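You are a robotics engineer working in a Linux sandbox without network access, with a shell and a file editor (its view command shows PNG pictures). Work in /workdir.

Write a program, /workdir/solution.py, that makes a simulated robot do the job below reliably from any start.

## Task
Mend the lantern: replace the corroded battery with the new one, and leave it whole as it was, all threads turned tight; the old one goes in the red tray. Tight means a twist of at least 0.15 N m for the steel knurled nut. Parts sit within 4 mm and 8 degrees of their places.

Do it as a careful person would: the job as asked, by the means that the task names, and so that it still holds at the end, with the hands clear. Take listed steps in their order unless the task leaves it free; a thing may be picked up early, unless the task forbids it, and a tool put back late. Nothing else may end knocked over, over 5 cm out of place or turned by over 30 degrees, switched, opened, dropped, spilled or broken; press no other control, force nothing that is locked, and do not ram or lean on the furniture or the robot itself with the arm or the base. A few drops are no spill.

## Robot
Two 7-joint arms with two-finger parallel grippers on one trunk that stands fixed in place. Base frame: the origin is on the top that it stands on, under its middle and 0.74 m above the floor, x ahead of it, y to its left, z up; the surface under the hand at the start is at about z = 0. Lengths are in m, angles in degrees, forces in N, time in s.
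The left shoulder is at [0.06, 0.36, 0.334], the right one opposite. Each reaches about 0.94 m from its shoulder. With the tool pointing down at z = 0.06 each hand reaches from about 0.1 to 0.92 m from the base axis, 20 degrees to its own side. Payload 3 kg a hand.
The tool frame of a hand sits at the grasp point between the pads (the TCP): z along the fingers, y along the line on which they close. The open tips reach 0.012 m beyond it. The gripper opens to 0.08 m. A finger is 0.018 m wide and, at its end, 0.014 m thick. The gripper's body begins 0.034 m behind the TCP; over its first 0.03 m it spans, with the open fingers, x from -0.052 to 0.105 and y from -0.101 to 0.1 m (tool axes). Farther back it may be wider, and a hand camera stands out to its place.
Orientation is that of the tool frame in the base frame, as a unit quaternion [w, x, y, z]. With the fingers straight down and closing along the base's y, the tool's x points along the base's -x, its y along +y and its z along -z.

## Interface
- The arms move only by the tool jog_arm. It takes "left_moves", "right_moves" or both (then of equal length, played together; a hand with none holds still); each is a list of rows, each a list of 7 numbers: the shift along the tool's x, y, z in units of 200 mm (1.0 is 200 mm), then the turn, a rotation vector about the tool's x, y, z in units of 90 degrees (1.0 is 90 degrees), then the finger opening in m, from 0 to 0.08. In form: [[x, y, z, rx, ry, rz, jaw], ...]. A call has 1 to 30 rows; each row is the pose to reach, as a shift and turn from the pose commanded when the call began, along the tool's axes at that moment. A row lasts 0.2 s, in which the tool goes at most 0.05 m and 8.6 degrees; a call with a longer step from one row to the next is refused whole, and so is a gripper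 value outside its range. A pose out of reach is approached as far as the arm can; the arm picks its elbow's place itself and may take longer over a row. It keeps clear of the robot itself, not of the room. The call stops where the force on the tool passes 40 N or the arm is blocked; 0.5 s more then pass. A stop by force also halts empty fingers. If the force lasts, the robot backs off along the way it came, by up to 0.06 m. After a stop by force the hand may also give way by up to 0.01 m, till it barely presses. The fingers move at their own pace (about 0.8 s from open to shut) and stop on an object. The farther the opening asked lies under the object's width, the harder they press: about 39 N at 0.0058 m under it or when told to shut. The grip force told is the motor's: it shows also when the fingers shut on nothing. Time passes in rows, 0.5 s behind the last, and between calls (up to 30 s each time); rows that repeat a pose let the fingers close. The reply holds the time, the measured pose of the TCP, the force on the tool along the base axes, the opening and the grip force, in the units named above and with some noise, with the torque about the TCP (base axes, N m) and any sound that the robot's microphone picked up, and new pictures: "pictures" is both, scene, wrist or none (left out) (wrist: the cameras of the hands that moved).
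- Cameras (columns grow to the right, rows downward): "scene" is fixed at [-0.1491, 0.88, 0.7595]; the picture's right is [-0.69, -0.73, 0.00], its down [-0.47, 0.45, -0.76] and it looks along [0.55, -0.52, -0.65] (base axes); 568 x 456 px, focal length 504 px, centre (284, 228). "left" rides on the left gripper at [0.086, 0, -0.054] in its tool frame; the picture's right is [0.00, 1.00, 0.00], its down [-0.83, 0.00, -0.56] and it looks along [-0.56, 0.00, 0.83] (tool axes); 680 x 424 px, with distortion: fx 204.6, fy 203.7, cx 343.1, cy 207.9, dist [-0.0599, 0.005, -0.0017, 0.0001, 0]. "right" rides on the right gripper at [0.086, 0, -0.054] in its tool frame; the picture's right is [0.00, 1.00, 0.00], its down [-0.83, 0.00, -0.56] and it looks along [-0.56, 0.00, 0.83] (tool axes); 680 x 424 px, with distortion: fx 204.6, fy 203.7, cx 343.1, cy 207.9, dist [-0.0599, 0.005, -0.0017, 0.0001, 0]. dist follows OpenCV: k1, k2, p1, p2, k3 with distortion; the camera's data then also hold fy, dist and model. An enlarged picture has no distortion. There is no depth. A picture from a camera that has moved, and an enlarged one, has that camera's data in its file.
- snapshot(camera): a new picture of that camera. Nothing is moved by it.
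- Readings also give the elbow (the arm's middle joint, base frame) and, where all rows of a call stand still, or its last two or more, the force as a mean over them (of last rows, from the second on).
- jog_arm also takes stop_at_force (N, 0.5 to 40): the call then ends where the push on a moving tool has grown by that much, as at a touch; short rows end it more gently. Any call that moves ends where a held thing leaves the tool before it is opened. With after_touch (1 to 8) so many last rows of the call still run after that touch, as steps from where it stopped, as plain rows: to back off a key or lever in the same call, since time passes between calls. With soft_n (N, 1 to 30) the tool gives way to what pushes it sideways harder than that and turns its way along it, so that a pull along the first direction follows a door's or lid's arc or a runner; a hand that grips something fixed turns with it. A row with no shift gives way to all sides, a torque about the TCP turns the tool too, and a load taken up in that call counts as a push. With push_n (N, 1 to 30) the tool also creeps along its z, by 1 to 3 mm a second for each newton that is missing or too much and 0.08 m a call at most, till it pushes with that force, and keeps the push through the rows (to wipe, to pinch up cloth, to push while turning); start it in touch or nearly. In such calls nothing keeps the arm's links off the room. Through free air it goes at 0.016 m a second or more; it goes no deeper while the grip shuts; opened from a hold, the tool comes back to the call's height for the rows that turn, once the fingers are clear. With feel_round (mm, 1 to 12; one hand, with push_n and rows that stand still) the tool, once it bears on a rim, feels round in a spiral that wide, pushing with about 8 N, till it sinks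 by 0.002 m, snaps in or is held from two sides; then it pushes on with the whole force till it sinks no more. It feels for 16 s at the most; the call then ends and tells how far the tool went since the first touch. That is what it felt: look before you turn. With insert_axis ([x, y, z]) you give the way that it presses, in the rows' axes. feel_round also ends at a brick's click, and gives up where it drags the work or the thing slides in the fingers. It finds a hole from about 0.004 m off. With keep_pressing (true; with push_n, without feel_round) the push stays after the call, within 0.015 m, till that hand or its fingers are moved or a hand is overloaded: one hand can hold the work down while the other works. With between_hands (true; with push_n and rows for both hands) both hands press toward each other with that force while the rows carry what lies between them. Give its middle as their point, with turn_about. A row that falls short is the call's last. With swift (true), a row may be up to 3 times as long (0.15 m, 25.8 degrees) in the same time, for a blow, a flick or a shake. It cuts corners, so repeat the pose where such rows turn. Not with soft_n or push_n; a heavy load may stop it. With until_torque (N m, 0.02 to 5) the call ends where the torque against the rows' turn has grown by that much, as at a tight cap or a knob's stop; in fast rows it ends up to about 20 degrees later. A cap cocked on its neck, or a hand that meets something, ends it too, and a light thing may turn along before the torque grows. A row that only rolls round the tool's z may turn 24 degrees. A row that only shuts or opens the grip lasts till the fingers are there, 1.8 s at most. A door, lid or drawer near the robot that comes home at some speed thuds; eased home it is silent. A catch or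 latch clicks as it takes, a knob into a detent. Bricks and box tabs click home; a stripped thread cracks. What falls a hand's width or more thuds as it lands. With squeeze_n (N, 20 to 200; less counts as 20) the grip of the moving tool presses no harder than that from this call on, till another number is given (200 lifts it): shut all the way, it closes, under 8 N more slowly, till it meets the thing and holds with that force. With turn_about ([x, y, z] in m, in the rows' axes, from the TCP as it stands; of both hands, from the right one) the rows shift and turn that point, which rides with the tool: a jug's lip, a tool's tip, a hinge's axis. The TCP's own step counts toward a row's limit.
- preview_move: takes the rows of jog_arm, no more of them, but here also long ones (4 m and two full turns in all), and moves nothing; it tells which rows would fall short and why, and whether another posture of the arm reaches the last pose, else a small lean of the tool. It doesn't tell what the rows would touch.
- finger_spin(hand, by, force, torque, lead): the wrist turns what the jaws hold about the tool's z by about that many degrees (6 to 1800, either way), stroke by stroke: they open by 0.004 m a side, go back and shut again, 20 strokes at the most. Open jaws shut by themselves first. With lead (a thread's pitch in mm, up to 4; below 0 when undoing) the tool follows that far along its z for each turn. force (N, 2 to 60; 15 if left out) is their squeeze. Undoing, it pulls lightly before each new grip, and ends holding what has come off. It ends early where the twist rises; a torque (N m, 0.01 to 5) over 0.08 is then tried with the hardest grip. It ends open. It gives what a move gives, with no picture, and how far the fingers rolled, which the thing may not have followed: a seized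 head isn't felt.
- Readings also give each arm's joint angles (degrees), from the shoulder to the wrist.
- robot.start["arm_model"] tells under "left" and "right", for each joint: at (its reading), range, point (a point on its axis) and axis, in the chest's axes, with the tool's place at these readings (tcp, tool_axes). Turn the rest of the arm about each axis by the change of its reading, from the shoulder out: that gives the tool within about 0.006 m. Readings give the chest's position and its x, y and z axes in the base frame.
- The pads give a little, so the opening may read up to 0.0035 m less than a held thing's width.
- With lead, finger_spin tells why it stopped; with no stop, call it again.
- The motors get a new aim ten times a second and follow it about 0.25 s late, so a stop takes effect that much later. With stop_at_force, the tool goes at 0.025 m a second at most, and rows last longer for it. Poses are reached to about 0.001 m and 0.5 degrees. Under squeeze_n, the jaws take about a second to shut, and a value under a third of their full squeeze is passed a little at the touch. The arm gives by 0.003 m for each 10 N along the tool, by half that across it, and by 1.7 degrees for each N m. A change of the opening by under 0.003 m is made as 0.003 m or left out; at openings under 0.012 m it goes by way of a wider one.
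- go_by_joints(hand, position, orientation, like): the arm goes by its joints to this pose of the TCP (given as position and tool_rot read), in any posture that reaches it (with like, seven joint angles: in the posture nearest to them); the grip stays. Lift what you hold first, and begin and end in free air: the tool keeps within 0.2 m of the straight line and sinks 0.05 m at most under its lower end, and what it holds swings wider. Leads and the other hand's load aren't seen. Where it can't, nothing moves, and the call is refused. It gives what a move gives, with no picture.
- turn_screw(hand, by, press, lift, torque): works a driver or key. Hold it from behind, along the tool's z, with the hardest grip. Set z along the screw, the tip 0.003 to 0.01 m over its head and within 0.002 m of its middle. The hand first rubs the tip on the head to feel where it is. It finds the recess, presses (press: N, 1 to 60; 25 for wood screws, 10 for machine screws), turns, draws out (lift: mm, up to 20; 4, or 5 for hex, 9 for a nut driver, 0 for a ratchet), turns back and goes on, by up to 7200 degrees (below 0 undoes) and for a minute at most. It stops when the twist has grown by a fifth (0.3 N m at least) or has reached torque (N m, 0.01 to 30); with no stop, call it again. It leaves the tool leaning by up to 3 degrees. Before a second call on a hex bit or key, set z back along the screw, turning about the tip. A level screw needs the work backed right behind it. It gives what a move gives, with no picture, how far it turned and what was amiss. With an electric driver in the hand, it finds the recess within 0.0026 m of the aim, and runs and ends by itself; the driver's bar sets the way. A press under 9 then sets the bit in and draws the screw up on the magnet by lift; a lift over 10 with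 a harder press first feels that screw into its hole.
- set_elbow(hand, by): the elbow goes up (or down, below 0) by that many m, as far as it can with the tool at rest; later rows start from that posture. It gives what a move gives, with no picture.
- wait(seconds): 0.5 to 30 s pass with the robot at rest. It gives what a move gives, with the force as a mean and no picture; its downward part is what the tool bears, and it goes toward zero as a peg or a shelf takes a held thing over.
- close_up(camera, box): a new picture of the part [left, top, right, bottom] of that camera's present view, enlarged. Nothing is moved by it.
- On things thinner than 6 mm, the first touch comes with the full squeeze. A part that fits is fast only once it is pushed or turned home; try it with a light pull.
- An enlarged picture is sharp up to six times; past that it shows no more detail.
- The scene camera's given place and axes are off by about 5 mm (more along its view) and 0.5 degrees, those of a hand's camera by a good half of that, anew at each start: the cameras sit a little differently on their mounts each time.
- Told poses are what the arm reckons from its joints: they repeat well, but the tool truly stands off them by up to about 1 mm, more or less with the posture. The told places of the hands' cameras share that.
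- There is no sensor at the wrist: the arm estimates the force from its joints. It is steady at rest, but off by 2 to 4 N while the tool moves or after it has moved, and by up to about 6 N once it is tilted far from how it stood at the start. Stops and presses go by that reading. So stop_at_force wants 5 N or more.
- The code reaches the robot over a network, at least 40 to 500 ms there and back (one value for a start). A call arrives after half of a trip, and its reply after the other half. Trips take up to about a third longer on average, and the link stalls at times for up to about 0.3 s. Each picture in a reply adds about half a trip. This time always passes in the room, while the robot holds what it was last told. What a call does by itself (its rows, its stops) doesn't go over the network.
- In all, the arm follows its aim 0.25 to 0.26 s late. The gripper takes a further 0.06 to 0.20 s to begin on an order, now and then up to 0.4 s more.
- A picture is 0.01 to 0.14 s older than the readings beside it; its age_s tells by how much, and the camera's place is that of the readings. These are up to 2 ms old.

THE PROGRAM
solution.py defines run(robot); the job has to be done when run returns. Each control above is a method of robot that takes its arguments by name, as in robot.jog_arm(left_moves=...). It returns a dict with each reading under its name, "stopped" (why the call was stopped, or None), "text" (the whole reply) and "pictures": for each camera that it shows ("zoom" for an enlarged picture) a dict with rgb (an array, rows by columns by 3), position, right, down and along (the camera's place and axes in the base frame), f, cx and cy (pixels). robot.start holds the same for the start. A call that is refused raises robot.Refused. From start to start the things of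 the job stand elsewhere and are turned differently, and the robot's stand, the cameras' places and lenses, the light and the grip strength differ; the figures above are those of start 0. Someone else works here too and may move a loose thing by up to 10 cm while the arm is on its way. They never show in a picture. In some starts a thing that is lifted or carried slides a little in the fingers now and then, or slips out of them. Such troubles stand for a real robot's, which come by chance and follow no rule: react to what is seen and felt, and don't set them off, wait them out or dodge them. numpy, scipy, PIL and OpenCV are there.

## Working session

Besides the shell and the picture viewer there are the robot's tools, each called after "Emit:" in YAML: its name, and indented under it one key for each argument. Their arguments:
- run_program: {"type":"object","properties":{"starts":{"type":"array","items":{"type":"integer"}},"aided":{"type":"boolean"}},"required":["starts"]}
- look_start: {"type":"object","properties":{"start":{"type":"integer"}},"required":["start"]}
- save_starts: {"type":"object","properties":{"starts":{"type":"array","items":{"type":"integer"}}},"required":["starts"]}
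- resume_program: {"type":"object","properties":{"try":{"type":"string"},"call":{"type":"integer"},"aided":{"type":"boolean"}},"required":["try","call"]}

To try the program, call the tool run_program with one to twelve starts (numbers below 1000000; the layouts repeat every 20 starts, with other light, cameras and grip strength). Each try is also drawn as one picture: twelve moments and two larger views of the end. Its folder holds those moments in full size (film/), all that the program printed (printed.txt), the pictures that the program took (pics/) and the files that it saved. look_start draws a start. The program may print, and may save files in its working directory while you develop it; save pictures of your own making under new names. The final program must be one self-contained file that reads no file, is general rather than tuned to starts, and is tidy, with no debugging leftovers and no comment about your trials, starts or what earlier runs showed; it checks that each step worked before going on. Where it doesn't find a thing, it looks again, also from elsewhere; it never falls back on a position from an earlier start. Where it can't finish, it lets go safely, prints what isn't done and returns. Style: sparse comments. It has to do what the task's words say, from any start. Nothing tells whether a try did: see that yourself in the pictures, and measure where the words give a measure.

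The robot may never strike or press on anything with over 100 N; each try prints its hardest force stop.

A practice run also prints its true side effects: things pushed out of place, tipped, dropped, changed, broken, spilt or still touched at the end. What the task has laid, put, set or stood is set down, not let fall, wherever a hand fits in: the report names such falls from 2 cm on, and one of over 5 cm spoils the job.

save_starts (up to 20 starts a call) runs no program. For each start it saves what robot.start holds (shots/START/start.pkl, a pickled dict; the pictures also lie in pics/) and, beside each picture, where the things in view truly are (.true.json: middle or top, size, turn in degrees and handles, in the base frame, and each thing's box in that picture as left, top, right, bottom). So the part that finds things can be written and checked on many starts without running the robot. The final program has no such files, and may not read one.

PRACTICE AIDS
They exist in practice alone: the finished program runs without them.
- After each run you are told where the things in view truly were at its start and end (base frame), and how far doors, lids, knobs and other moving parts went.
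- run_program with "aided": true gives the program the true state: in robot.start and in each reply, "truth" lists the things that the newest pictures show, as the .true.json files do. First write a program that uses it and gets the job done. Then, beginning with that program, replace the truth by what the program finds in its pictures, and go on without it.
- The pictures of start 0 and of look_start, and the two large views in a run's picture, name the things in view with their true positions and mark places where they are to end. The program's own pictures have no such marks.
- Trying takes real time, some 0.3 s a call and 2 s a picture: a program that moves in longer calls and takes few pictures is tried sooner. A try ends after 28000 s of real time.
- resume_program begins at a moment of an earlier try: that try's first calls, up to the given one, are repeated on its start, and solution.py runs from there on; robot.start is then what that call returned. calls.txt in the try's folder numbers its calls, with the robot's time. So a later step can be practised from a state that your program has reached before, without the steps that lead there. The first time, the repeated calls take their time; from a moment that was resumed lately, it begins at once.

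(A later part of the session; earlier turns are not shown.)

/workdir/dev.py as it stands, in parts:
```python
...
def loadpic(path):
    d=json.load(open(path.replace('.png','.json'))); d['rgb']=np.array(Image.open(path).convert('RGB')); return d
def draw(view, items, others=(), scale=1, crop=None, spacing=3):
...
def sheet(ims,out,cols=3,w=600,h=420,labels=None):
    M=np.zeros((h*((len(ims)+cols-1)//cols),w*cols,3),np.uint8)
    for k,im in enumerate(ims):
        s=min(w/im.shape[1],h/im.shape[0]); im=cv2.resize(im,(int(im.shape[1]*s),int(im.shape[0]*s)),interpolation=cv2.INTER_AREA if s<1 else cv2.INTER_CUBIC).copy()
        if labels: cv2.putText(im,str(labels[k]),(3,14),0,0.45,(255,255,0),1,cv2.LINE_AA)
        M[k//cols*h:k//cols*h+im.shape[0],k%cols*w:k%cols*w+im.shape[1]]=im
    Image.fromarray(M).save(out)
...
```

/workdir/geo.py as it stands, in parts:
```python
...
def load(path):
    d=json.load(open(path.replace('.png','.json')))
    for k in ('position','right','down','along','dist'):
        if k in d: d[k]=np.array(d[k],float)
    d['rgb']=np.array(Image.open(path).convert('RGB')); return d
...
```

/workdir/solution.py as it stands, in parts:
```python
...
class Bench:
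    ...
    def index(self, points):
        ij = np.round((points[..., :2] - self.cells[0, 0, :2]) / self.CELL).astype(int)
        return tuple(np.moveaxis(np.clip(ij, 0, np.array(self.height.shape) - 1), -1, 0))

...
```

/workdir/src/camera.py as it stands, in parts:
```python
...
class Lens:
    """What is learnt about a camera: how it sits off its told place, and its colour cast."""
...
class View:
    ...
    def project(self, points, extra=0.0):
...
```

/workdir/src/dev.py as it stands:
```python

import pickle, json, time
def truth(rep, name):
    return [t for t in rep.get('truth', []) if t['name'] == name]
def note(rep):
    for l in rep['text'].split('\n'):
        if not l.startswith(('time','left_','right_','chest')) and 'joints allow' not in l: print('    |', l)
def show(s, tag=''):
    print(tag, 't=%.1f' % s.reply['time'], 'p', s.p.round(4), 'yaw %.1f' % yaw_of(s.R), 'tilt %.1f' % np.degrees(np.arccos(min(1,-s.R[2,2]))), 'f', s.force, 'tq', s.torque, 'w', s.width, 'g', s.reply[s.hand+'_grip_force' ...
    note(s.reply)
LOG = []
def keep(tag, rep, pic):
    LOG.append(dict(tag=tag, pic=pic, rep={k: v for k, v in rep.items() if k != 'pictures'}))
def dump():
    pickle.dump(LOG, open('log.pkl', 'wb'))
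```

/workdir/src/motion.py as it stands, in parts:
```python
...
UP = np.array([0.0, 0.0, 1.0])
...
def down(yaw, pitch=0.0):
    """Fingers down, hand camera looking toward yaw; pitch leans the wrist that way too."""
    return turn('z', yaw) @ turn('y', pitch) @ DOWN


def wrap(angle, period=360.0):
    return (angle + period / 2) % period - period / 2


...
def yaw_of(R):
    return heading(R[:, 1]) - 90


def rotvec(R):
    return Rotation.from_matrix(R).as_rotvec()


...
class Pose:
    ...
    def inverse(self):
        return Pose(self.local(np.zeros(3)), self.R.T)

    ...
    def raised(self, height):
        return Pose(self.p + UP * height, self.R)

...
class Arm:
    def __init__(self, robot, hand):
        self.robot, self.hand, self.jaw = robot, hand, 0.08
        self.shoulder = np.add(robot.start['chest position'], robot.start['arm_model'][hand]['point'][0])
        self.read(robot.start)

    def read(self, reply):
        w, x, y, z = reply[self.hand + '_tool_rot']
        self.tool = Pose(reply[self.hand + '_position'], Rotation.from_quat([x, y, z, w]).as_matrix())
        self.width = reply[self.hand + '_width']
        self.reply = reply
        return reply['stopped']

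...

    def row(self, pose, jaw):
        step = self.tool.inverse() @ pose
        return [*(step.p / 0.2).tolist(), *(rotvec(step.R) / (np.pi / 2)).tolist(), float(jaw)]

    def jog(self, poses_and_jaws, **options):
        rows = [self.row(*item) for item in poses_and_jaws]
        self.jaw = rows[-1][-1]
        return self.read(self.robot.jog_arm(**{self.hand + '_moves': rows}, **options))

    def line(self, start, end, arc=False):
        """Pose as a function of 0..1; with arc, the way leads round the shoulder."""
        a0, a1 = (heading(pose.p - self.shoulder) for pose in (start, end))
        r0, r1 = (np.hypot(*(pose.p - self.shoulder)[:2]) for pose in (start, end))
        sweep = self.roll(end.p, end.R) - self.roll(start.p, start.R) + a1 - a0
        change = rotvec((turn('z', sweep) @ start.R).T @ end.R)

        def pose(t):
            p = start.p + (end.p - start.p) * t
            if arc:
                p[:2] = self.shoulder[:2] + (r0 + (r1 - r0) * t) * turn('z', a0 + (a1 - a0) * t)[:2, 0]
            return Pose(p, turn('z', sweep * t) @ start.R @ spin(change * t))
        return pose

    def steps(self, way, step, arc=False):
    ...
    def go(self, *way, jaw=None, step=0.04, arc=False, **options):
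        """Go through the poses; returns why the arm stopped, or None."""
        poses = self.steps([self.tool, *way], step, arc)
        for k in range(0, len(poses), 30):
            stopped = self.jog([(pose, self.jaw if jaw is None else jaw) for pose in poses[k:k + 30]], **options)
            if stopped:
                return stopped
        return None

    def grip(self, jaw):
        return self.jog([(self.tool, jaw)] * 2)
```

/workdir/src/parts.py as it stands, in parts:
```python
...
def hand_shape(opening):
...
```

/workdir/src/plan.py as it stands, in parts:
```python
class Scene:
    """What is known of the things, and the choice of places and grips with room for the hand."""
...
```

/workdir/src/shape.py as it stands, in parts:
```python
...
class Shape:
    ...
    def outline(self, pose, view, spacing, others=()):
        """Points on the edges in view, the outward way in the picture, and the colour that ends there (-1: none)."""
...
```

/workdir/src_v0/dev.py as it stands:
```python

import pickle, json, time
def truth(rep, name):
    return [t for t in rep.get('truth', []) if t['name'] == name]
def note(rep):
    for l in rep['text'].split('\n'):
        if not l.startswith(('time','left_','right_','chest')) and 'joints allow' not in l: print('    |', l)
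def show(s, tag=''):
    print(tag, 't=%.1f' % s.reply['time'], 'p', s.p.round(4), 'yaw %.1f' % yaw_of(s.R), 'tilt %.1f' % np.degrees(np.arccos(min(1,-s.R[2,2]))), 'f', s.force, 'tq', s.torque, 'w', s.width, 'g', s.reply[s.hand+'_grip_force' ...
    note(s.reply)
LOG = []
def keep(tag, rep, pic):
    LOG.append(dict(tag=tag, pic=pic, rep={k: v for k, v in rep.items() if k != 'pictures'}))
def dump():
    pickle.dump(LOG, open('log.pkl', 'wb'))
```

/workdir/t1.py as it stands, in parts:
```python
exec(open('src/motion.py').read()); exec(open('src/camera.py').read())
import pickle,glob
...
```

```bash
cd /workdir && grep -v "T \(leaflet\|red\|long\|blue\|lantern handle\|orange\)" runs/012_start0/trace.txt | cut -c1-230
```

```text
  #1 t2 jog0  [0.3828, 0.5523, 0.3934] yaw 0.1 tilt 0.0 f [1.1, 0.4, -1.2] tz 0.09 w 0.08  
SURVEY t2
  #2 t4 jog5  [0.3399, 0.5802, 0.3301] yaw 30.0 tilt 25.0 f [-0.8, -0.1, -1.1] tz -0.05 w 0.08  
  #3 snapshot 
      T new battery (0.262, 0.219, 0.053, -92.0, 0)
      T lantern hood (0.308, 0.405, 0.101, -96.0, 0)
      T steel knurled nut (0.313, 0.447, 0.138, -96.0, 0) (0.304, 0.362, 0.138, -96.0, 0)
  #4 t7 jog8  [0.3593, 0.2996, 0.3303] yaw -15.1 tilt 25.0 f [-0.2, -0.1, -1.5] tz 0.04 w 0.08  
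  #5 snapshot 
  #6 t12 jog21  [0.4707, 0.4007, 0.3613] yaw -175.1 tilt 0.4 f [0.5, 0.9, 1.1] tz 0.13 w 0.08  
  #7 snapshot 
    search WHOLE (array([0.3131, 0.4062, 0.    ]), np.float64(-95.7)) share 0.70
    fit WHOLE [0.3089 0.4045 0.    ] yaw -95.7 tilt 0.0 moved [-4.2 -1.7  0. ] 0.0 share 0.82 mount [ 1.4 -2.  -3.7  4.7  2.4 -1. ]
    search BATTERY (array([0.2624, 0.2178, 0.    ]), np.float64(-92.6)) share 0.91
    search TRAY (array([0.3135, 0.6062, 0.    ]), np.float64(9.4)) share 0.57
CARRY_LANTERN t12
  #8 t22 jog24  [0.3338, 0.4023, 0.2166] yaw -5.3 tilt 25.3 f [0.5, -0.3, -0.6] tz -0.09 w 0.0375  
  #9 close_up [192, 117, 486, 300]
    fit WHOLE [0.3097 0.4047 0.    ] yaw -95.7 tilt 0.0 moved [0.8 0.3 0. ] 0.0 share 0.78 
  #10 t24 jog1  [0.3281, 0.4025, 0.2031] yaw -6.1 tilt 25.0 f [0.9, 0.9, -0.2] tz 0.01 w 0.0375  
  #11 t28 jog12 {'stop_at_force': 7} [0.3099, 0.4051, 0.1617] yaw -5.5 tilt 24.9 f [-0.5, -0.5, -0.4] tz -0.03 w 0.0375  
  #12 t29 jog2  [0.31, 0.4048, 0.1617] yaw -5.5 tilt 24.9 f [-0.3, -1.7, -0.1] tz -0.13 w 0.0155  
  #13 t31 jog3  [0.3101, 0.4051, 0.1733] yaw -5.5 tilt 24.8 f [-0.4, 0.4, -9.6] tz 0.11 w 0.0155  
  #14 t33 jog6  [0.3589, 0.4545, 0.1727] yaw 14.1 tilt 25.0 f [-0.6, -0.1, -9.8] tz 0.06 w 0.0155  
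  #15 t35 jog6 {'stop_at_force': 6} [0.3582, 0.454, 0.1619] yaw 14.2 tilt 24.8 f [0.2, -0.3, -9.9] tz 0.15 w 0.0155 STOP stopped in row 6 (left hand): the force on the tool changed by as much as was asked; the commanded pose now l
  #16 t37 jog2  [0.3583, 0.454, 0.1619] yaw 14.2 tilt 24.8 f [-0.5, -0.1, -0.4] tz 0.13 w 0.0385  
  #17 t38 jog4  [0.3831, 0.4609, 0.2165] yaw 14.2 tilt 24.8 f [0.0, 0.3, -0.9] tz -0.03 w 0.0385  
  #18 close_up [192, 115, 487, 299]
      T lantern hood (0.357, 0.454, 0.101, -76.0, 0)
      T steel knurled nut (0.347, 0.495, 0.138, -76.0, 0) (0.368, 0.412, 0.138, -76.0, 0)
    fit WHOLE [0.3584 0.4543 0.    ] yaw -75.9 tilt 0.0 moved [-0.5 -0.2  0. ] -0.2 share 0.76 
CALIBRATE t38
  #19 t45 jog25  [0.3589, 0.4534, 0.2496] yaw -165.7 tilt 0.4 f [-0.1, 0.3, -0.2] tz -0.02 w 0.0385  
  #20 close_up [211, 103, 467, 262]
  #21 t49 jog14  [0.358, 0.455, 0.2102] yaw -75.7 tilt 0.3 f [0.9, -1.3, -1.0] tz 0.07 w 0.0385  
  #22 close_up [177, 92, 489, 287]
  #23 t54 jog14  [0.3589, 0.4536, 0.25] yaw 14.0 tilt 0.2 f [0.1, 0.1, 0.7] tz -0.13 w 0.0385  
  #24 close_up [184, 67, 498, 262]
  #25 t58 jog14  [0.3581, 0.4549, 0.22] yaw 104.2 tilt 0.3 f [-0.1, 0.4, -0.5] tz 0.02 w 0.0385  
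  #26 close_up [195, 90, 496, 277]
    fit WHOLE [0.3577 0.4535 0.    ] yaw -75.9 tilt 0.0 moved [-0.7 -0.7  0. ] -0.1 share 0.79 mount [ 0.8 -3.  -4.   3.2  3.   0.7]
TAKE_OFF nut t58
  #27 t66 jog25  [0.3478, 0.4957, 0.2067] yaw -76.0 tilt 0.0 f [-0.3, -0.5, -1.2] tz -0.01 w 0.0285  
  #28 close_up [271, 174, 407, 258]
    fit NUT [0.3476 0.4948 0.131 ] yaw -76.0 tilt 0.0 moved [ 0.4 -0.4  0. ] -0.1 share 0.83 
  #29 t68 jog1  [0.3469, 0.4946, 0.1917] yaw -75.9 tilt 0.0 f [-0.4, 0.5, -0.1] tz -0.02 w 0.0285  
  #30 t71 jog12 {'stop_at_force': 7} [0.3475, 0.4946, 0.1458] yaw -76.4 tilt 0.5 f [0.1, 0.4, 0.0] tz -0.09 w 0.0285  
  #31 t73 jog6  [0.3479, 0.495, 0.1461] yaw -116.4 tilt 0.3 f [0.0, -0.6, -0.6] tz -0.13 w 0.0285  
  #32 t74 jog2  [0.3478, 0.4951, 0.1461] yaw -116.2 tilt 0.3 f [0.3, -0.7, -0.5] tz -0.13 w 0.0207  
  #33 t78 jog11 {'push_n': 15} [0.3484, 0.4951, 0.146] yaw -76.4 tilt 0.3 f [-2.8, -0.1, 14.0] tz -0.19 w 0.0207  
  #34 t80 jog2  [0.3482, 0.4951, 0.1459] yaw -76.4 tilt 0.3 f [0.3, -0.1, -0.6] tz -0.06 w 0.0287  
  #35 t81 jog5  [0.3475, 0.4942, 0.1411] yaw -115.7 tilt 0.1 f [-1.1, -1.2, 0.0] tz 0.0 w 0.0268  
  #36 t90 jog30  [0.3483, 0.4951, 0.1473] yaw -116.2 tilt 0.1 f [1.6, -0.3, -0.4] tz 0.03 w 0.0292  
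  #37 t99 jog30  [0.3471, 0.4949, 0.1477] yaw -116.1 tilt 0.1 f [2.1, 0.4, 0.5] tz 0.03 w 0.0292  
  #38 t108 jog30  [0.3481, 0.4944, 0.1487] yaw -115.8 tilt 0.1 f [0.7, -0.1, -0.3] tz 0.0 w 0.0289  
  #39 t117 jog30  [0.3474, 0.4955, 0.1485] yaw -116.2 tilt 0.1 f [0.8, -0.9, 0.3] tz -0.01 w 0.0286  
  #40 t126 jog30  [0.3471, 0.4945, 0.1502] yaw -115.6 tilt 0.1 f [1.3, -0.6, -0.3] tz 0.09 w 0.029  
  #41 t135 jog30  [0.3486, 0.4948, 0.1506] yaw -116.1 tilt 0.2 f [0.1, -0.6, 0.2] tz 0.01 w 0.0286  
  #42 t143 jog30  [0.3467, 0.4948, 0.151] yaw -115.8 tilt 0.6 f [1.2, 0.5, -0.9] tz 0.13 w 0.0288  
  #43 t152 jog30  [0.3477, 0.4948, 0.1517] yaw -116.0 tilt 0.4 f [0.2, -0.3, -0.4] tz 0.04 w 0.029  
  #44 t161 jog30  [0.3477, 0.4953, 0.1527] yaw -115.8 tilt 0.3 f [-0.1, -1.7, -0.4] tz -0.01 w 0.029  
  #45 t163 jog5  [0.3476, 0.4945, 0.1525] yaw -75.5 tilt 0.2 f [0.2, 0.2, -0.6] tz 0.0 w 0.029  
  #46 t164 jog2  [0.3476, 0.4944, 0.1524] yaw -75.8 tilt 0.1 f [0.5, 0.1, -0.5] tz 0.04 w 0.021  
  #47 t166 jog7 {'stop_at_force': 6} [0.3475, 0.495, 0.1525] yaw -75.8 tilt 0.1 f [0.3, 2.4, -1.1] tz -0.01 w 0.021 STOP stopped in row 5 (left hand): the force on the tool changed by as much as was asked; the commanded pose now l
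  #48 t167 jog1  [0.3473, 0.495, 0.1525] yaw -75.7 tilt 0.2 f [0.9, 2.3, -1.1] tz 0.01 w 0.021  
  #49 t169 jog2  [0.348, 0.4942, 0.1525] yaw -75.7 tilt 0.2 f [-0.5, -0.1, 0.0] tz -0.02 w 0.029  
  #50 t171 jog6  [0.3472, 0.4949, 0.1528] yaw -116.4 tilt 0.3 f [0.3, 0.6, -0.5] tz 0.19 w 0.029  
  #51 t180 jog30  [0.3476, 0.495, 0.1527] yaw -116.0 tilt 0.1 f [-0.5, -0.7, 0.1] tz -0.03 w 0.029  
  #52 t182 jog6  [0.3476, 0.495, 0.1526] yaw -75.5 tilt 0.2 f [0.5, -1.3, -0.2] tz 0.03 w 0.029  
  #53 t183 jog2  [0.3476, 0.495, 0.1526] yaw -75.5 tilt 0.2 f [0.0, -0.4, 0.0] tz 0.0 w 0.0209  
  #54 t186 jog7 {'stop_at_force': 6} [0.3477, 0.4949, 0.1588] yaw -75.5 tilt 0.2 f [-1.2, -0.4, -0.1] tz -0.22 w 0.0209  
  #55 t187 jog4  [0.3475, 0.495, 0.1775] yaw -75.5 tilt 0.2 f [-0.2, -0.6, -0.4] tz -0.05 w 0.0209  
  #56 close_up [268, 240, 409, 328]
      T lantern hood (0.335, 0.452, 0.102, -107.0, 0)
      T steel knurled nut (0.348, 0.493, 0.169, 51.0, 0) (0.323, 0.411, 0.138, -107.0, 0)
    fit NUT [0.3487 0.4902 0.1611] yaw -75.9 tilt 0.8 moved [ 1.1 -4.6 -0.8] 0.0 share 0.71 
PARK nut t187
SET_DOWN t187
  #57 t193 jog12  [0.4213, 0.7138, 0.0508] yaw -99.6 tilt 0.6 f [0.2, -0.4, -1.5] tz -0.02 w 0.0209  
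  #58 close_up [269, 245, 408, 332]
      T steel knurled nut (0.421, 0.712, 0.042, 27.0, 1)
    fit NUT [0.4204 0.7091 0.0346] yaw -100.0 tilt 0.3 moved [-0.1 -0.   0.2] 0.0 share 0.67 
  #59 t194 jog1  [0.4213, 0.7154, 0.0288] yaw -99.7 tilt 1.1 f [-0.5, -0.4, 0.0] tz -0.07 w 0.0209  
  #60 t197 jog7 {'stop_at_force': 6} [0.4222, 0.7143, 0.0158] yaw -99.7 tilt 0.7 f [-0.3, -0.8, 0.8] tz 0.1 w 0.0209 STOP stopped in row 7 (left hand): the force on the tool changed by as much as was asked; the commanded pose now 
  #61 t198 jog2  [0.4222, 0.7142, 0.0157] yaw -99.7 tilt 0.7 f [-0.6, -0.6, 0.3] tz 0.09 w 0.0439  
  #62 t200 jog4  [0.4218, 0.7133, 0.076] yaw -99.7 tilt 0.7 f [-0.5, -0.4, -0.5] tz 0.01 w 0.0439  
  #63 close_up [270, 178, 406, 262]
      T steel knurled nut (0.422, 0.713, 0.007, 27.0, 0)
    fit NUT [0.4216 0.7121 0.    ] yaw -107.9 tilt 0.0 moved [1.5 2.1 0. ] -7.9 share 0.86 
TAKE_OFF nut t200
  #64 t205 jog17  [0.3681, 0.4117, 0.205] yaw -76.0 tilt 0.3 f [0.1, -1.0, -0.5] tz -0.03 w 0.0289  
  #65 close_up [272, 175, 408, 260]
    fit NUT [0.3679 0.4096 0.131 ] yaw -80.2 tilt 0.0 moved [-0.2 -2.3  0. ] -4.3 share 0.15 
!! Trouble the nut is not where it was
```

```bash
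cd /workdir && for s in 1 8 15; do echo == $s; awk '/TAKE_OFF/{f=1} f' runs/012_start$s/trace.txt | grep -v "T \(leaflet\|red\|long\|blue\|lantern handle\|orange\)" | cut -c1-200 | head -19 | tail -13; grep "mount\|fit WHOLE" runs/012_start$s/trace.txt; done
```

```text
== 1
  #31 t72 jog6  [0.3291, 0.5433, 0.1462] yaw -112.6 tilt 0.1 f [1.2, -0.9, 1.6] tz -0.01 w 0.0294  
  #32 t73 jog2  [0.3291, 0.5433, 0.1462] yaw -112.4 tilt 0.1 f [1.2, -0.7, 1.7] tz -0.05 w 0.0206  
  #33 t76 jog11 {'push_n': 15} [0.3298, 0.5434, 0.1461] yaw -72.8 tilt 0.0 f [-1.9, -2.5, 14.3] tz 0.19 w 0.0206  
  #34 t78 jog2  [0.3298, 0.5434, 0.146] yaw -72.8 tilt 0.0 f [0.6, -1.1, 0.9] tz 0.19 w 0.0286  
  #35 t80 jog6  [0.3285, 0.5432, 0.1409] yaw -112.6 tilt 0.1 f [2.5, -2.6, 2.3] tz 0.09 w 0.0272  
  #36 t89 jog30  [0.3295, 0.5443, 0.1478] yaw -113.7 tilt 0.1 f [2.1, 0.1, 0.2] tz -0.05 w 0.0296  
  #37 t98 jog30  [0.3288, 0.5437, 0.148] yaw -113.3 tilt 0.2 f [0.6, -0.9, 0.7] tz -0.05 w 0.029  
  #38 t107 jog30  [0.3291, 0.5439, 0.1484] yaw -113.1 tilt 0.1 f [-0.3, 1.1, 1.2] tz 0.1 w 0.0288  
  #39 t117 jog30  [0.3296, 0.5432, 0.1492] yaw -113.0 tilt 0.3 f [3.1, 2.3, 1.1] tz -0.14 w 0.029  
  #40 t127 jog30  [0.3291, 0.5436, 0.1497] yaw -113.3 tilt 0.1 f [0.1, 1.6, 1.1] tz 0.16 w 0.029  
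  #41 t135 jog30  [0.3292, 0.5438, 0.1506] yaw -113.1 tilt 0.1 f [-0.1, 1.6, 2.6] tz 0.06 w 0.0288  
  #42 t145 jog30  [0.3292, 0.5437, 0.151] yaw -113.1 tilt 0.1 f [0.4, 0.6, 2.2] tz 0.28 w 0.029  
  #43 t154 jog30  [0.3288, 0.5432, 0.1516] yaw -113.4 tilt 0.1 f [0.5, 0.6, 1.5] tz 0.19 w 0.029  
    fit WHOLE [0.2536 0.4034 0.    ] yaw -83.3 tilt 0.0 moved [-2.  -1.7  0. ] 0.0 share 0.75 mount [ 0.9 -0.5 -4.8  0.3  0.5  2.6]
    fit WHOLE [0.2547 0.4039 0.    ] yaw -83.3 tilt 0.0 moved [1.1 0.5 0. ] 0.0 share 0.87 
    fit WHOLE [0.3426 0.5038 0.    ] yaw -73.2 tilt 0.0 moved [-1.   0.4  0. ] 0.1 share 0.87 
    fit WHOLE [0.3414 0.5029 0.    ] yaw -73.1 tilt 0.0 moved [-1.2 -0.9  0. ] 0.0 share 0.73 mount [ 0.1 -2.2 -5.5 -2.   2.3  1.4]
== 8
  #31 t65 jog6  [0.3605, 0.4678, 0.1457] yaw -118.2 tilt 0.3 f [-0.1, -0.7, -0.1] tz 0.02 w 0.0285  
  #32 t66 jog2  [0.3606, 0.4679, 0.1457] yaw -118.2 tilt 0.3 f [0.5, -0.2, 0.3] tz 0.0 w 0.0207  
  #33 t69 jog11 {'push_n': 15} [0.3611, 0.4681, 0.1458] yaw -78.2 tilt 0.4 f [-1.3, -3.0, 14.6] tz 0.08 w 0.0207  
  #34 t70 jog2  [0.361, 0.4681, 0.1457] yaw -78.1 tilt 0.4 f [-0.1, -0.1, 0.6] tz 0.12 w 0.0287  
  #35 t72 jog6  [0.3611, 0.468, 0.1413] yaw -118.5 tilt 0.1 f [1.3, 1.2, 0.8] tz 0.21 w 0.0273  
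  #36 t81 jog30  [0.361, 0.4687, 0.148] yaw -118.9 tilt 0.2 f [-2.6, 3.1, 2.0] tz 0.2 w 0.0285  
  #37 t89 jog30  [0.3609, 0.4684, 0.1481] yaw -118.7 tilt 0.3 f [0.2, 2.3, 2.1] tz 0.16 w 0.0285  
  #38 t97 jog30  [0.361, 0.468, 0.1485] yaw -118.6 tilt 0.1 f [1.6, 0.0, 0.4] tz 0.04 w 0.0291  
  #39 t106 jog30  [0.3607, 0.4681, 0.149] yaw -118.5 tilt 0.1 f [-1.1, 1.9, 0.7] tz 0.1 w 0.0287  
  #40 t114 jog30  [0.3613, 0.468, 0.1498] yaw -118.4 tilt 0.3 f [0.6, 0.8, 1.4] tz 0.06 w 0.029  
  #41 t123 jog30  [0.3601, 0.4678, 0.1504] yaw -118.4 tilt 0.1 f [-0.2, 0.0, -0.5] tz 0.17 w 0.0291  
  #42 t131 jog30  [0.3615, 0.4679, 0.1509] yaw -118.5 tilt 0.1 f [-1.6, 1.1, 2.3] tz 0.14 w 0.0289  
  #43 t140 jog30  [0.3607, 0.4686, 0.1522] yaw -118.6 tilt 0.4 f [-1.4, 0.0, 1.4] tz 0.18 w 0.0289  
    fit WHOLE [0.3181 0.4259 0.    ] yaw -79.0 tilt 0.0 moved [ 4.5 -3.   0. ] -0.2 share 0.77 mount [-1.9  3.3  1.3 -2.8 -0.5  3.4]
    fit WHOLE [0.3184 0.4265 0.    ] yaw -79.0 tilt 0.0 moved [0.3 0.6 0. ] -0.0 share 0.77 
    fit WHOLE [0.3695 0.427  0.    ] yaw -78.5 tilt 0.0 moved [1.4 1.  0. ] 0.4 share 0.78 
    fit WHOLE [0.3691 0.4262 0.    ] yaw -78.5 tilt 0.0 moved [-0.4 -0.8  0. ] 0.0 share 0.74 mount [-2.9  3.7  0.8 -0.6  0.8  2.8]
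== 15
  #31 t74 jog5  [0.3645, 0.4485, 0.1457] yaw -124.1 tilt 0.0 f [0.0, 1.0, 0.3] tz -0.17 w 0.0286  
  #32 t76 jog2  [0.3644, 0.4486, 0.1457] yaw -123.8 tilt 0.0 f [0.0, 1.2, 0.4] tz -0.15 w 0.0208  
  #33 t78 jog11 {'push_n': 15} [0.3646, 0.449, 0.1457] yaw -84.0 tilt 0.2 f [-3.6, -2.0, 14.8] tz -0.09 w 0.0208  
  #34 t81 jog2  [0.3643, 0.4487, 0.1455] yaw -84.0 tilt 0.2 f [0.5, 0.0, -0.4] tz -0.06 w 0.0288  
  #35 t83 jog5  [0.3646, 0.4479, 0.1408] yaw -123.5 tilt 0.4 f [0.3, 0.5, -0.2] tz -0.16 w 0.0296  
  #36 t92 jog30  [0.3641, 0.448, 0.1475] yaw -124.2 tilt 0.4 f [2.9, -1.3, 1.3] tz -0.07 w 0.029  
  #37 t100 jog30  [0.3637, 0.4483, 0.1479] yaw -123.8 tilt 0.1 f [1.4, -0.3, 2.0] tz 0.07 w 0.0292  
  #38 t109 jog30  [0.3642, 0.448, 0.148] yaw -124.2 tilt 0.1 f [3.3, -1.2, -0.7] tz -0.2 w 0.029  
  #39 t118 jog30  [0.3635, 0.4483, 0.1497] yaw -123.4 tilt 0.4 f [0.4, -1.2, 0.7] tz -0.01 w 0.0288  
  #40 t127 jog30  [0.3645, 0.4476, 0.1495] yaw -123.9 tilt 0.3 f [3.3, -0.4, 1.3] tz 0.03 w 0.0292  
  #41 t136 jog30  [0.3636, 0.4488, 0.151] yaw -123.7 tilt 0.3 f [0.8, -1.2, 0.4] tz -0.03 w 0.0286  
  #42 t145 jog30  [0.364, 0.4484, 0.151] yaw -123.8 tilt 0.1 f [0.4, -1.8, 0.9] tz -0.09 w 0.0288  
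  #43 t154 jog30  [0.3639, 0.4478, 0.1519] yaw -124.2 tilt 0.2 f [1.0, -1.7, -0.2] tz -0.06 w 0.029  
    fit WHOLE [0.2516 0.3947 0.    ] yaw -63.6 tilt 0.0 moved [0.8 2.8 0. ] -0.4 share 0.67 mount [1.5 0.7 0.8 2.3 3.2 5.6]
    fit WHOLE [0.2531 0.3956 0.    ] yaw -63.5 tilt 0.0 moved [1.5 0.9 0. ] 0.1 share 0.75 
    fit WHOLE [0.3705 0.4043 0.    ] yaw -84.0 tilt 0.0 moved [-1.1 -0.4  0. ] -0.3 share 0.77 
    fit WHOLE [0.3686 0.4057 0.    ] yaw -83.8 tilt 0.0 moved [-1.9  1.4  0. ] 0.1 share 0.74 mount [ 2.5 -1.   1.5  1.5  5.5  1.7]
```

```bash
cd /workdir && grep -h "STOP" runs/012_start0/trace.txt | cut -c130- | head -3; grep -h "#33\|#34\|#35" runs/012_start1/trace.txt; tail -8 runs/012_start1/trace.txt | cut -c1-200;  grep -l push_n runs/0*/solution.py; grep -n "push_n" runs/00[5-9]*/solution.py | cut -c1-220
```

```text
in row 6 (left hand): the force on the tool changed by as much as was asked; the commanded pose now lies on the row's line, as far along as the tool got stopped in row 6 (left hand): the force on the tool changed by as much as was asked; the commanded pose now lies on the row's line, as far along as the tool got
in row 5 (left hand): the force on the tool changed by as much as was asked; the commanded pose now lies on the row's line, as far along as the tool got stopped in row 5 (left hand): the force on the tool changed by as much as was asked; the commanded pose now lies on the row's line, as far along as the tool got
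 in row 7 (left hand): the force on the tool changed by as much as was asked; the commanded pose now lies on the row's line, as far along as the tool got stopped in row 7 (left hand): the force on the tool changed by as much as was asked; the commanded pose now lies on the row's line, as far along as the tool got
  #33 t76 jog11 {'push_n': 15} [0.3298, 0.5434, 0.1461] yaw -72.8 tilt 0.0 f [-1.9, -2.5, 14.3] tz 0.19 w 0.0206  
  #34 t78 jog2  [0.3298, 0.5434, 0.146] yaw -72.8 tilt 0.0 f [0.6, -1.1, 0.9] tz 0.19 w 0.0286  
  #35 t80 jog6  [0.3285, 0.5432, 0.1409] yaw -112.6 tilt 0.1 f [2.5, -2.6, 2.3] tz 0.09 w 0.0272  
  #40 t127 jog30  [0.3291, 0.5436, 0.1497] yaw -113.3 tilt 0.1 f [0.1, 1.6, 1.1] tz 0.16 w 0.029  
  #41 t135 jog30  [0.3292, 0.5438, 0.1506] yaw -113.1 tilt 0.1 f [-0.1, 1.6, 2.6] tz 0.06 w 0.0288  
  #42 t145 jog30  [0.3292, 0.5437, 0.151] yaw -113.1 tilt 0.1 f [0.4, 0.6, 2.2] tz 0.28 w 0.029  
  #43 t154 jog30  [0.3288, 0.5432, 0.1516] yaw -113.4 tilt 0.1 f [0.5, 0.6, 1.5] tz 0.19 w 0.029  
  #44 t164 jog30  [0.3292, 0.5435, 0.1523] yaw -112.8 tilt 0.3 f [0.2, 1.9, 1.8] tz 0.02 w 0.029  
  #45 t166 jog5  [0.3291, 0.5438, 0.1523] yaw -73.0 tilt 0.3 f [-0.1, -0.8, 1.5] tz -0.02 w 0.029  
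  #46 t167 jog2  [0.329, 0.5436, 0.1526] yaw -73.0 tilt 0.3 f [0.0, -1.1, 2.5] tz 0.01 w 0.0  
!! Trouble no grip on the nut
runs/004_start0/solution.py
runs/012_start0/solution.py
runs/012_start1/solution.py
runs/012_start15/solution.py
runs/012_start8/solution.py
```

View /workdir/runs/012_start1/film.png

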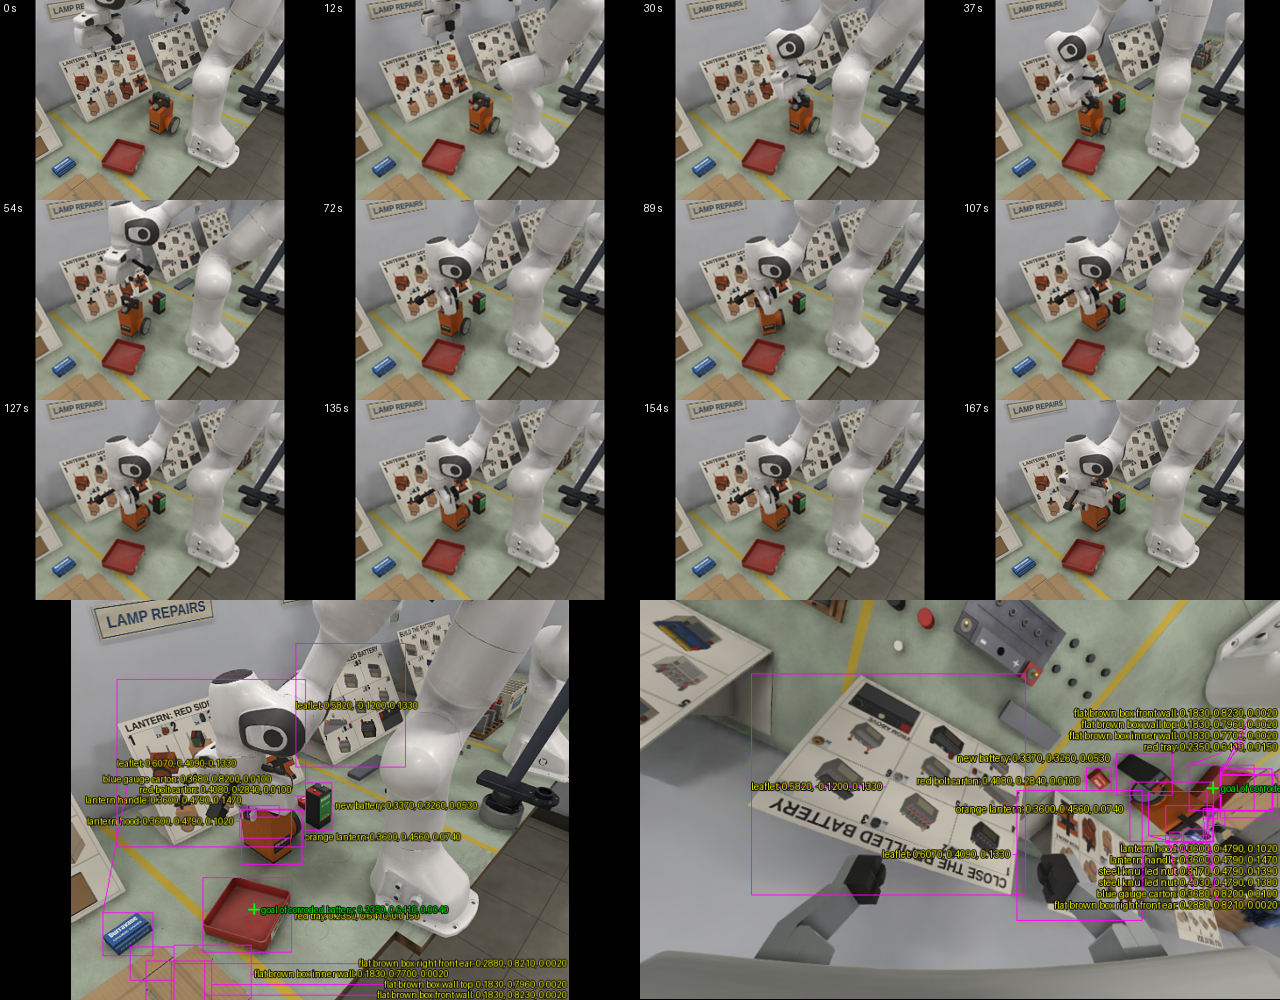

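```bash
cd /workdir && python3 - <<'E'
p='src/motion.py'; s=open(p).read()
s=s.replace("""        self.read(robot.start)

""","""        self.read(robot.start)
        self.aim = self.tool

""")
a=s.index("    def row(self"); b=s.index("    def line(self")
s=s[:a]+'''    def row(self, pose, jaw):
        step = self.aim.inverse() @ pose
        return [*(step.p / 0.2).tolist(), *(rotvec(step.R) / (np.pi / 2)).tolist(), float(jaw)]

    def jog(self, poses_and_jaws, **options):
        rows = [self.row(*item) for item in poses_and_jaws]
        stopped = self.read(self.robot.jog_arm(**{self.hand + '_moves': rows}, **options))
        self.aim, self.jaw = poses_and_jaws[-1]
        miss = self.aim.inverse() @ self.tool
        if stopped or np.linalg.norm(miss.p) > 0.0015 or np.linalg.norm(rotvec(miss.R)) > 0.025:
            self.aim = self.tool
        return stopped

'''+s[b:]
s=s.replace("poses = self.steps([self.tool, *way], step, arc)","poses = self.steps([self.aim, *way], step, arc)")
s=s.replace("return self.jog([(self.tool, jaw)] * 2)","return self.jog([(self.aim, jaw)] * 2)")
open(p,'w').write(s)
E
cat > src/x1.py <<'E'

np.set_printoptions(precision=4, suppress=True, linewidth=200)
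def run(robot):
    robot.start.setdefault('arm_model', {'left': {'point': [[0.06, 0.36, 0]]}})
    L = Arm(robot, 'left')
    yaw0 = -73.0; P = L.tool.p.copy()
    def at(a, dz=0.0): return Pose(P + UP * dz, down(yaw0 + a))
    def tell(tag):
        r = L.reply; T = robot.snapshot(camera='left')['truth']
        n = sorted([t for t in T if 'nut' in t['name']], key=lambda t: np.hypot(*(np.array(t['centre']) - P)[:2]))
        h = [t for t in T if t['name'] == 'lantern hood']
        print(tag, 't%.0f' % r['time'], 'z %.4f yaw %.0f' % (L.tool.p[2], wrap(yaw_of(L.tool.R) - yaw0)), 'fz', r['left_ft_force'][2], 'tz', r['left_ft_torque'][2], 'nut', n and (n[0]['centre'][2], n[0]['yaw'], n[0]['tilt']), 'hood', h and (h[0]['centre'][:2], h[0]['yaw']), (r['stopped'] or '')[:70], [l for l in r['text'].split('\n') if 'sound' in l or 'heard' in l or 'click' in l])
    def stroke(sign, push=0.0):
        sw = np.linspace(-1, 1, 5); rows = [(at(-sign * 40), 0.0)]
        if push: rows += [(at(-sign * 40, -push), 0.0)] * 2
        rows += [(at(sign * 40 * k, -push), 0.0) for k in sw[1:]]
        if push: rows += [(at(sign * 40, -push), 0.0), (at(sign * 40), 0.0), (at(sign * 40), 0.0)]
        P[2] += sign * 0.00022
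        rows += [(at(-sign * 40 * k), 0.029) for k in sw]
        return rows
    tell('start')
    L.jog([(at(-40, -0.0075), 0.0)] * 3); tell('pushed'); L.aim = at(-40, -0.0075)
    for a in (-20, 0, 20, 40):
        L.jog([(at(a, -0.0075), 0.0)]); L.aim = at(a, -0.0075); tell('turn')
    L.jog([(at(40), 0.0)] * 2); L.jog([(at(-40 * k), 0.029) for k in np.linspace(-1, 1, 5)]); tell('back')
    L.jog(stroke(1, 0.0075)); tell('s2')
    for k in range(9):
        L.jog(stroke(1) + stroke(1) + stroke(1)); P[2] = min(P[2], 0.1525)
        if k % 4 == 0: tell('u%d' % k)
    L.go(at(0)); L.grip(0.0); L.go(at(0, 0.02), step=0.002, stop_at_force=6); tell('lift')
    L.go(at(0, -0.004), step=0.002, stop_at_force=6); tell('down')
    L.go(at(-40), step=0.02); tell('half'); L.grip(0.029); L.go(at(40))
    for k in range(8):
        L.jog(stroke(-1) + stroke(-1) + stroke(-1), until_torque=0.15)
        if k % 3 == 0 or L.reply['stopped'] or k == 7: tell('d%d' % k)
        if L.reply['stopped']: L.grip(0.029); L.go(at(40))
    P[2] = 0.1465
    for k in range(6):
        L.jog(stroke(-1, 0.0075), until_torque=0.2); tell('p%d' % k)
        if L.reply['stopped']:
            L.go(L.tool.raised(0.005)); L.grip(0.029); tell('  rel'); L.go(at(40)); tell('  back')
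E
cat src/motion.py src/x1.py > solution.py
```

```text
(no output)
```

Emit:
resume_program:
  try: "012_start1"
  call: 32
  aided: true

```text
start 1: the program ran to its end; ended at 289 s after 90 calls; force stops 0; side effects: none; picture: runs/013_start1/film.png
truly, at the start (base frame, m): orange lantern middle [0.231, 0.401, 0.074], turned -83.0 degrees; new battery middle [0.337, 0.326, 0.053], turned -90.0 degrees; lantern hood middle [0.254, 0.403, 0.101], turned -83.0 degrees; lantern handle middle [0.254, 0.403, 0.147], turned -83.0 degrees; steel knurled nut middle [0.248, 0.446, 0.138], turned -83.0 degrees; steel knurled nut middle [0.259, 0.361, 0.138], turned -83.0 degrees; scrap tray top [0.235, 0.641, 0.004], turned -67.0 degrees; leaflet middle [0.607, 0.409, 0.133], turned -94.0 degrees; leaflet middle [0.582, -0.12, 0.133], turned -90.0 degrees; long valve cover middle [0.398, 0.03, 0.007], turned -90.0 degrees; red bolt carton middle [0.408, 0.284, 0.01], turned -98.0 degrees; rubber valve cap middle [0.283, 0.094, 0.006], turned -90.0 degrees; rubber valve cap middle [0.283, 0.048, 0.006], turned -90.0 degrees; rubber valve cap middle [0.283, 0.002, 0.006], turned -90.0 degrees; refilled battery middle [0.298, -0.12, 0.058], turned -90.0 degrees; red tray middle [0.235, 0.641, 0.015], turned -67.0 degrees
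truly, at the end (base frame, m): orange lantern middle [0.322, 0.496, 0.074], turned -71.0 degrees; new battery middle [0.337, 0.326, 0.053], turned -90.0 degrees; lantern hood middle [0.343, 0.504, 0.102], turned -71.0 degrees; lantern handle middle [0.343, 0.504, 0.147], turned -71.0 degrees; steel knurled nut middle [0.329, 0.544, 0.14], turned -39.0 degrees; steel knurled nut middle [0.358, 0.463, 0.138], turned -70.0 degrees; scrap tray top [0.235, 0.641, 0.004], turned -67.0 degrees; red tray middle [0.235, 0.641, 0.015], turned -67.0 degrees; red bolt carton middle [0.408, 0.284, 0.01], turned -98.0 degrees; flat brown box inner wall middle [0.183, 0.77, 0.002], turned to 0.0 degrees (shut 90.0, open 0.0); leaflet middle [0.607, 0.409, 0.133], turned -94.0 degrees; blue gauge carton middle [0.368, 0.82, 0.01], turned -86.0 degrees; flat brown box right front ear middle [0.288, 0.821, 0.002], turned to -0.0 degrees (shut 90.0, open 0.0); flat brown box wall top middle [0.183, 0.796, 0.002], turned to -0.0 degrees (shut 90.0, open 0.0); leaflet middle [0.582, -0.12, 0.133], turned -90.0 degrees; flat brown box front wall middle [0.183, 0.823, 0.002], turned to -0.0 degrees (shut 90.0, open 0.0)
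truly, parts that move: flat brown box inner wall turns from 90 (shut) to 0 (open) degrees: 0 at the start, 0 to 0 on the way, 0 at the end; flat brown box right front ear turns from 90 (shut) to 0 (open) degrees: -0 at the start, -0 to -0 on the way, -0 at the end; flat brown box wall top turns from 90 (shut) to 0 (open) degrees: -0 at the start, -0 to -0 on the way, -0 at the end; flat brown box front wall turns from 90 (shut) to 0 (open) degrees: -0 at the start, -0 to -0 on the way, -0 at the end
the force on the tool changed by as muc []
half t183 z 0.1526 yaw -40 fz 2.5 tz 0.0 nut (0.144, -41.0, 0) hood ([0.344, 0.503], -70.0)  []
d0 t193 z 0.1516 yaw -20 fz 1.7 tz 0.0 nut (0.143, 178.0, 0) hood ([0.344, 0.503], -70.0) stopped in row 15 (left hand): the torque grew by the amount asked; th []
d1 t199 z 0.1513 yaw 20 fz 3.5 tz 0.0 nut (0.143, 158.0, 0) hood ([0.344, 0.503], -70.0) stopped in row 4 (left hand): the torque grew by the amount asked; the []
d2 t204 z 0.1511 yaw -0 fz 2.5 tz 0.0 nut (0.143, 118.0, 0) hood ([0.344, 0.503], -70.0) stopped in row 5 (left hand): the torque grew by the amount asked; the []
d3 t217 z 0.1500 yaw 40 fz 1.3 tz 0.07 nut (0.143, -118.0, 0) hood ([0.344, 0.503], -70.0)  []
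d5 t230 z 0.1491 yaw -41 fz 0.6 tz 0.13 nut (0.142, -74.0, 0) hood ([0.344, 0.503], -70.0) stopped in row 6 (left hand): the torque grew by the amount asked; the []
d6 t244 z 0.1479 yaw 41 fz 2.6 tz -0.02 nut (0.141, 49.0, 0) hood ([0.344, 0.503], -70.0)  []
d7 t248 z 0.1478 yaw 21 fz 0.7 tz 0.19 nut (0.141, -31.0, 0) hood ([0.344, 0.503], -70.0) stopped in row 10 (left hand): the torque grew by the amount asked; th []
p0 t256 z 0.1467 yaw -17 fz 2.0 tz 0.0 nut (0.141, -110.0, 0) hood ([0.343, 0.503], -70.0) stopped in row 14 (left hand): the torque grew by the amount asked; th []
  rel t258 z 0.1516 yaw -17 fz 1.4 tz -0.08 nut (0.141, -110.0, 0) hood ([0.343, 0.503], -70.0)  []
  back t261 z 0.1466 yaw 40 fz 2.3 tz 0.17 nut (0.141, -110.0, 0) hood ([0.343, 0.503], -70.0)  []
p1 t265 z 0.1464 yaw 40 fz 2.4 tz -0.07 nut (0.14, 171.0, 0) hood ([0.343, 0.503], -70.0)  []
p2 t268 z 0.1458 yaw 27 fz 2.0 tz 0.09 nut (0.14, 156.0, 0) hood ([0.343, 0.504], -70.0) stopped in row 5 (left hand): the torque grew by the amount asked; the []
  rel t271 z 0.1506 yaw 27 fz 0.6 tz -0.03 nut (0.14, 156.0, 0) hood ([0.343, 0.504], -70.0)  []
  back t272 z 0.1451 yaw 40 fz 0.4 tz 0.22 nut (0.14, 156.0, 0) hood ([0.343, 0.504], -70.0)  []
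p3 t277 z 0.1456 yaw 40 fz 1.4 tz -0.09 nut (0.14, 80.0, 0) hood ([0.343, 0.503], -70.0)  []
p4 t279 z 0.1440 yaw 4 fz 2.9 tz -0.01 nut (0.14, 39.0, 0) hood ([0.344, 0.503], -71.0) stopped in row 6 (left hand): the torque grew by the amount asked; the []
  rel t282 z 0.1491 yaw 4 fz 2.1 tz -0.15 nut (0.14, 39.0, 0) hood ([0.343, 0.503], -70.0)  []
  back t284 z 0.1454 yaw 40 fz 2.3 tz 0.11 nut (0.14, 39.0, 0) hood ([0.343, 0.503], -70.0)  []
p5 t289 z 0.1449 yaw 40 fz 1.2 tz 0.0 nut (0.14, -39.0, 0) hood ([0.343, 0.504], -71.0)  []
```

```bash
cd /workdir && head -14 runs/013_start1/printed.txt | cut -c1-170
```

```text
start t73 z 0.1462 yaw -39 fz 1.7 tz -0.05 nut (0.138, -73.0, 0) hood ([0.342, 0.503], -73.0)  []
pushed t75 z 0.1460 yaw -40 fz 20.4 tz -0.15 nut (0.138, -73.0, 0) hood ([0.342, 0.503], -73.0)  []
turn t76 z 0.1456 yaw -20 fz 19.0 tz 0.07 nut (0.138, -52.0, 0) hood ([0.342, 0.503], -73.0)  []
turn t78 z 0.1454 yaw -0 fz 19.8 tz 0.05 nut (0.138, -32.0, 0) hood ([0.342, 0.503], -74.0)  []
turn t79 z 0.1453 yaw 20 fz 21.0 tz 0.05 nut (0.138, -12.0, 0) hood ([0.342, 0.503], -74.0)  []
turn t80 z 0.1454 yaw 40 fz 18.8 tz -0.07 nut (0.138, 9.0, 0) hood ([0.342, 0.503], -74.0)  []
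back t85 z 0.1461 yaw -40 fz 1.9 tz 0.05 nut (0.138, 9.0, 0) hood ([0.342, 0.503], -73.0)  []
s2 t89 z 0.1465 yaw -41 fz 0.0 tz 0.16 nut (0.138, 89.0, 0) hood ([0.342, 0.503], -73.0)  []
u0 t98 z 0.1474 yaw -40 fz 0.7 tz -0.15 nut (0.139, -42.0, 0) hood ([0.342, 0.503], -73.0)  []
u4 t134 z 0.1501 yaw -40 fz -0.7 tz 0.15 nut (0.142, 153.0, 0) hood ([0.343, 0.503], -72.0)  []
u8 t170 z 0.1525 yaw -41 fz -0.8 tz -0.04 nut (0.144, -6.0, 0) hood ([0.344, 0.503], -70.0)  []
lift t177 z 0.1727 yaw -0 fz -0.6 tz -0.25 nut (0.164, -5.0, 0) hood ([0.344, 0.503], -70.0)  []
down t181 z 0.1527 yaw -0 fz 2.0 tz 0.04 nut (0.144, -3.0, 0) hood ([0.344, 0.503], -70.0) stopped in row 12 (left hand): the force on the tool changed by as muc []
half t183 z 0.1526 yaw -40 fz 2.5 tz 0.0 nut (0.144, -41.0, 0) hood ([0.344, 0.503], -70.0)  []
```

```bash
cd /workdir && cat >> dev.py <<'E'
def shape_by(name):
    if name=='WHOLE':
        class A: pass
        return Scene(A()).whole
    return globals()[name]
def load_fit(run,f):
    lens=Lens(); lens.mount=f['mount'].copy(); lens.cast=f['cast']
    V=[]
    for c,h in zip(f['views'],f['hands']):
        path=[p for p in glob.glob(f'{run}/pics/{c:03d}_*.png')][0]
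        V.append(View(loadpic(path),lens,[(hand_shape(h[0]),Pose(h[1],h[2]))]))
    return shape_by(f['shape']),Pose(*f['out']),V,[(shape_by(n),Pose(p,R)) for n,p,R in f['others']]
def show_fits(items,cols=3,hand=False,w=680,h=424):
    ims=[];labels=[]
    for run,call,*k in items:
        run='runs/'+run; F=[f for f in pickle.load(open(run+'/fits.pkl','rb')) if f['call']==call]
        f=F[k[0] if k else -1]; S,P,V,O=load_fit(run,f); v=V[-1]
        im=draw(v,[(S,P)],O,spacing=7)
        if hand:
            hs,hp=v.hidden_by[0]; v.hidden_by=[]
            for u,w_ in v.project(hs.outline(hp,v,7)[0]): cv2.circle(im,(int(u),int(w_)),1,(255,255,0),-1)
        ims.append(im); labels.append(f"{run[5:]} {call} {f['shape']} {f['share']:.2f}")
    sheet(ims,'v/m.png',cols,w,h,labels)
E
python3 - <<'E'
exec(open('dev.py').read())
show_fits([('012_start0',c) for c in (28,56,63)]+[('012_start8',c) for c in (28,56,63)],hand=True,w=600,h=375)
E
```

```text
Traceback (most recent call last):
  File "<stdin>", line 2, in <module>
  File "<string>", line 77, in show_fits
  File "<string>", line 70, in load_fit
IndexError: list index out of range
```

View /workdir/v/m.png

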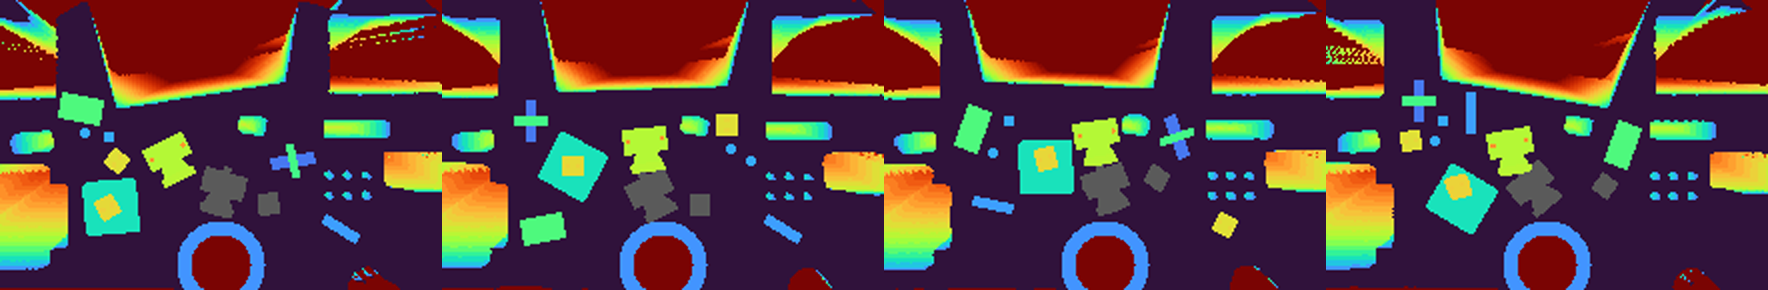

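```bash
cd /workdir && ls runs/012_start0/pics | grep png | tr '\n' ' '; sed -n 1,10p runs/012_start0/calls.txt; cat runs/012_start0/pics/$(ls runs/012_start0/pics | grep zoom.json | head -1) | head -c 600
```

```text
000_left.png 000_right.png 000_scene.png 003_left.png 006_left.png 009_left.png 012_zoom.png 024_zoom.png 027_zoom.png 029_zoom.png 032_zoom.png 034_zoom.png 037_zoom.png 078_zoom.png 081_zoom.png 086_zoom.png 089_zoom.png 1 1.8 s jog_arm
2 3.6 s jog_arm
3 4.0 s snapshot
4 6.6 s jog_arm
5 7.0 s snapshot
6 12.3 s jog_arm
7 12.6 s snapshot
8 22.5 s jog_arm
9 22.9 s close_up
10 24.4 s jog_arm
{"position": [0.2792, 0.4077, 0.3019], "right": [0.0965, 0.9954, 0.0017], "down": [0.9832, -0.0956, 0.1557], "along": [0.155, -0.0133, -0.9878], "f": 449.5, "cx": 350.1, "cy": 209.0, "age_s": 0.118}
```

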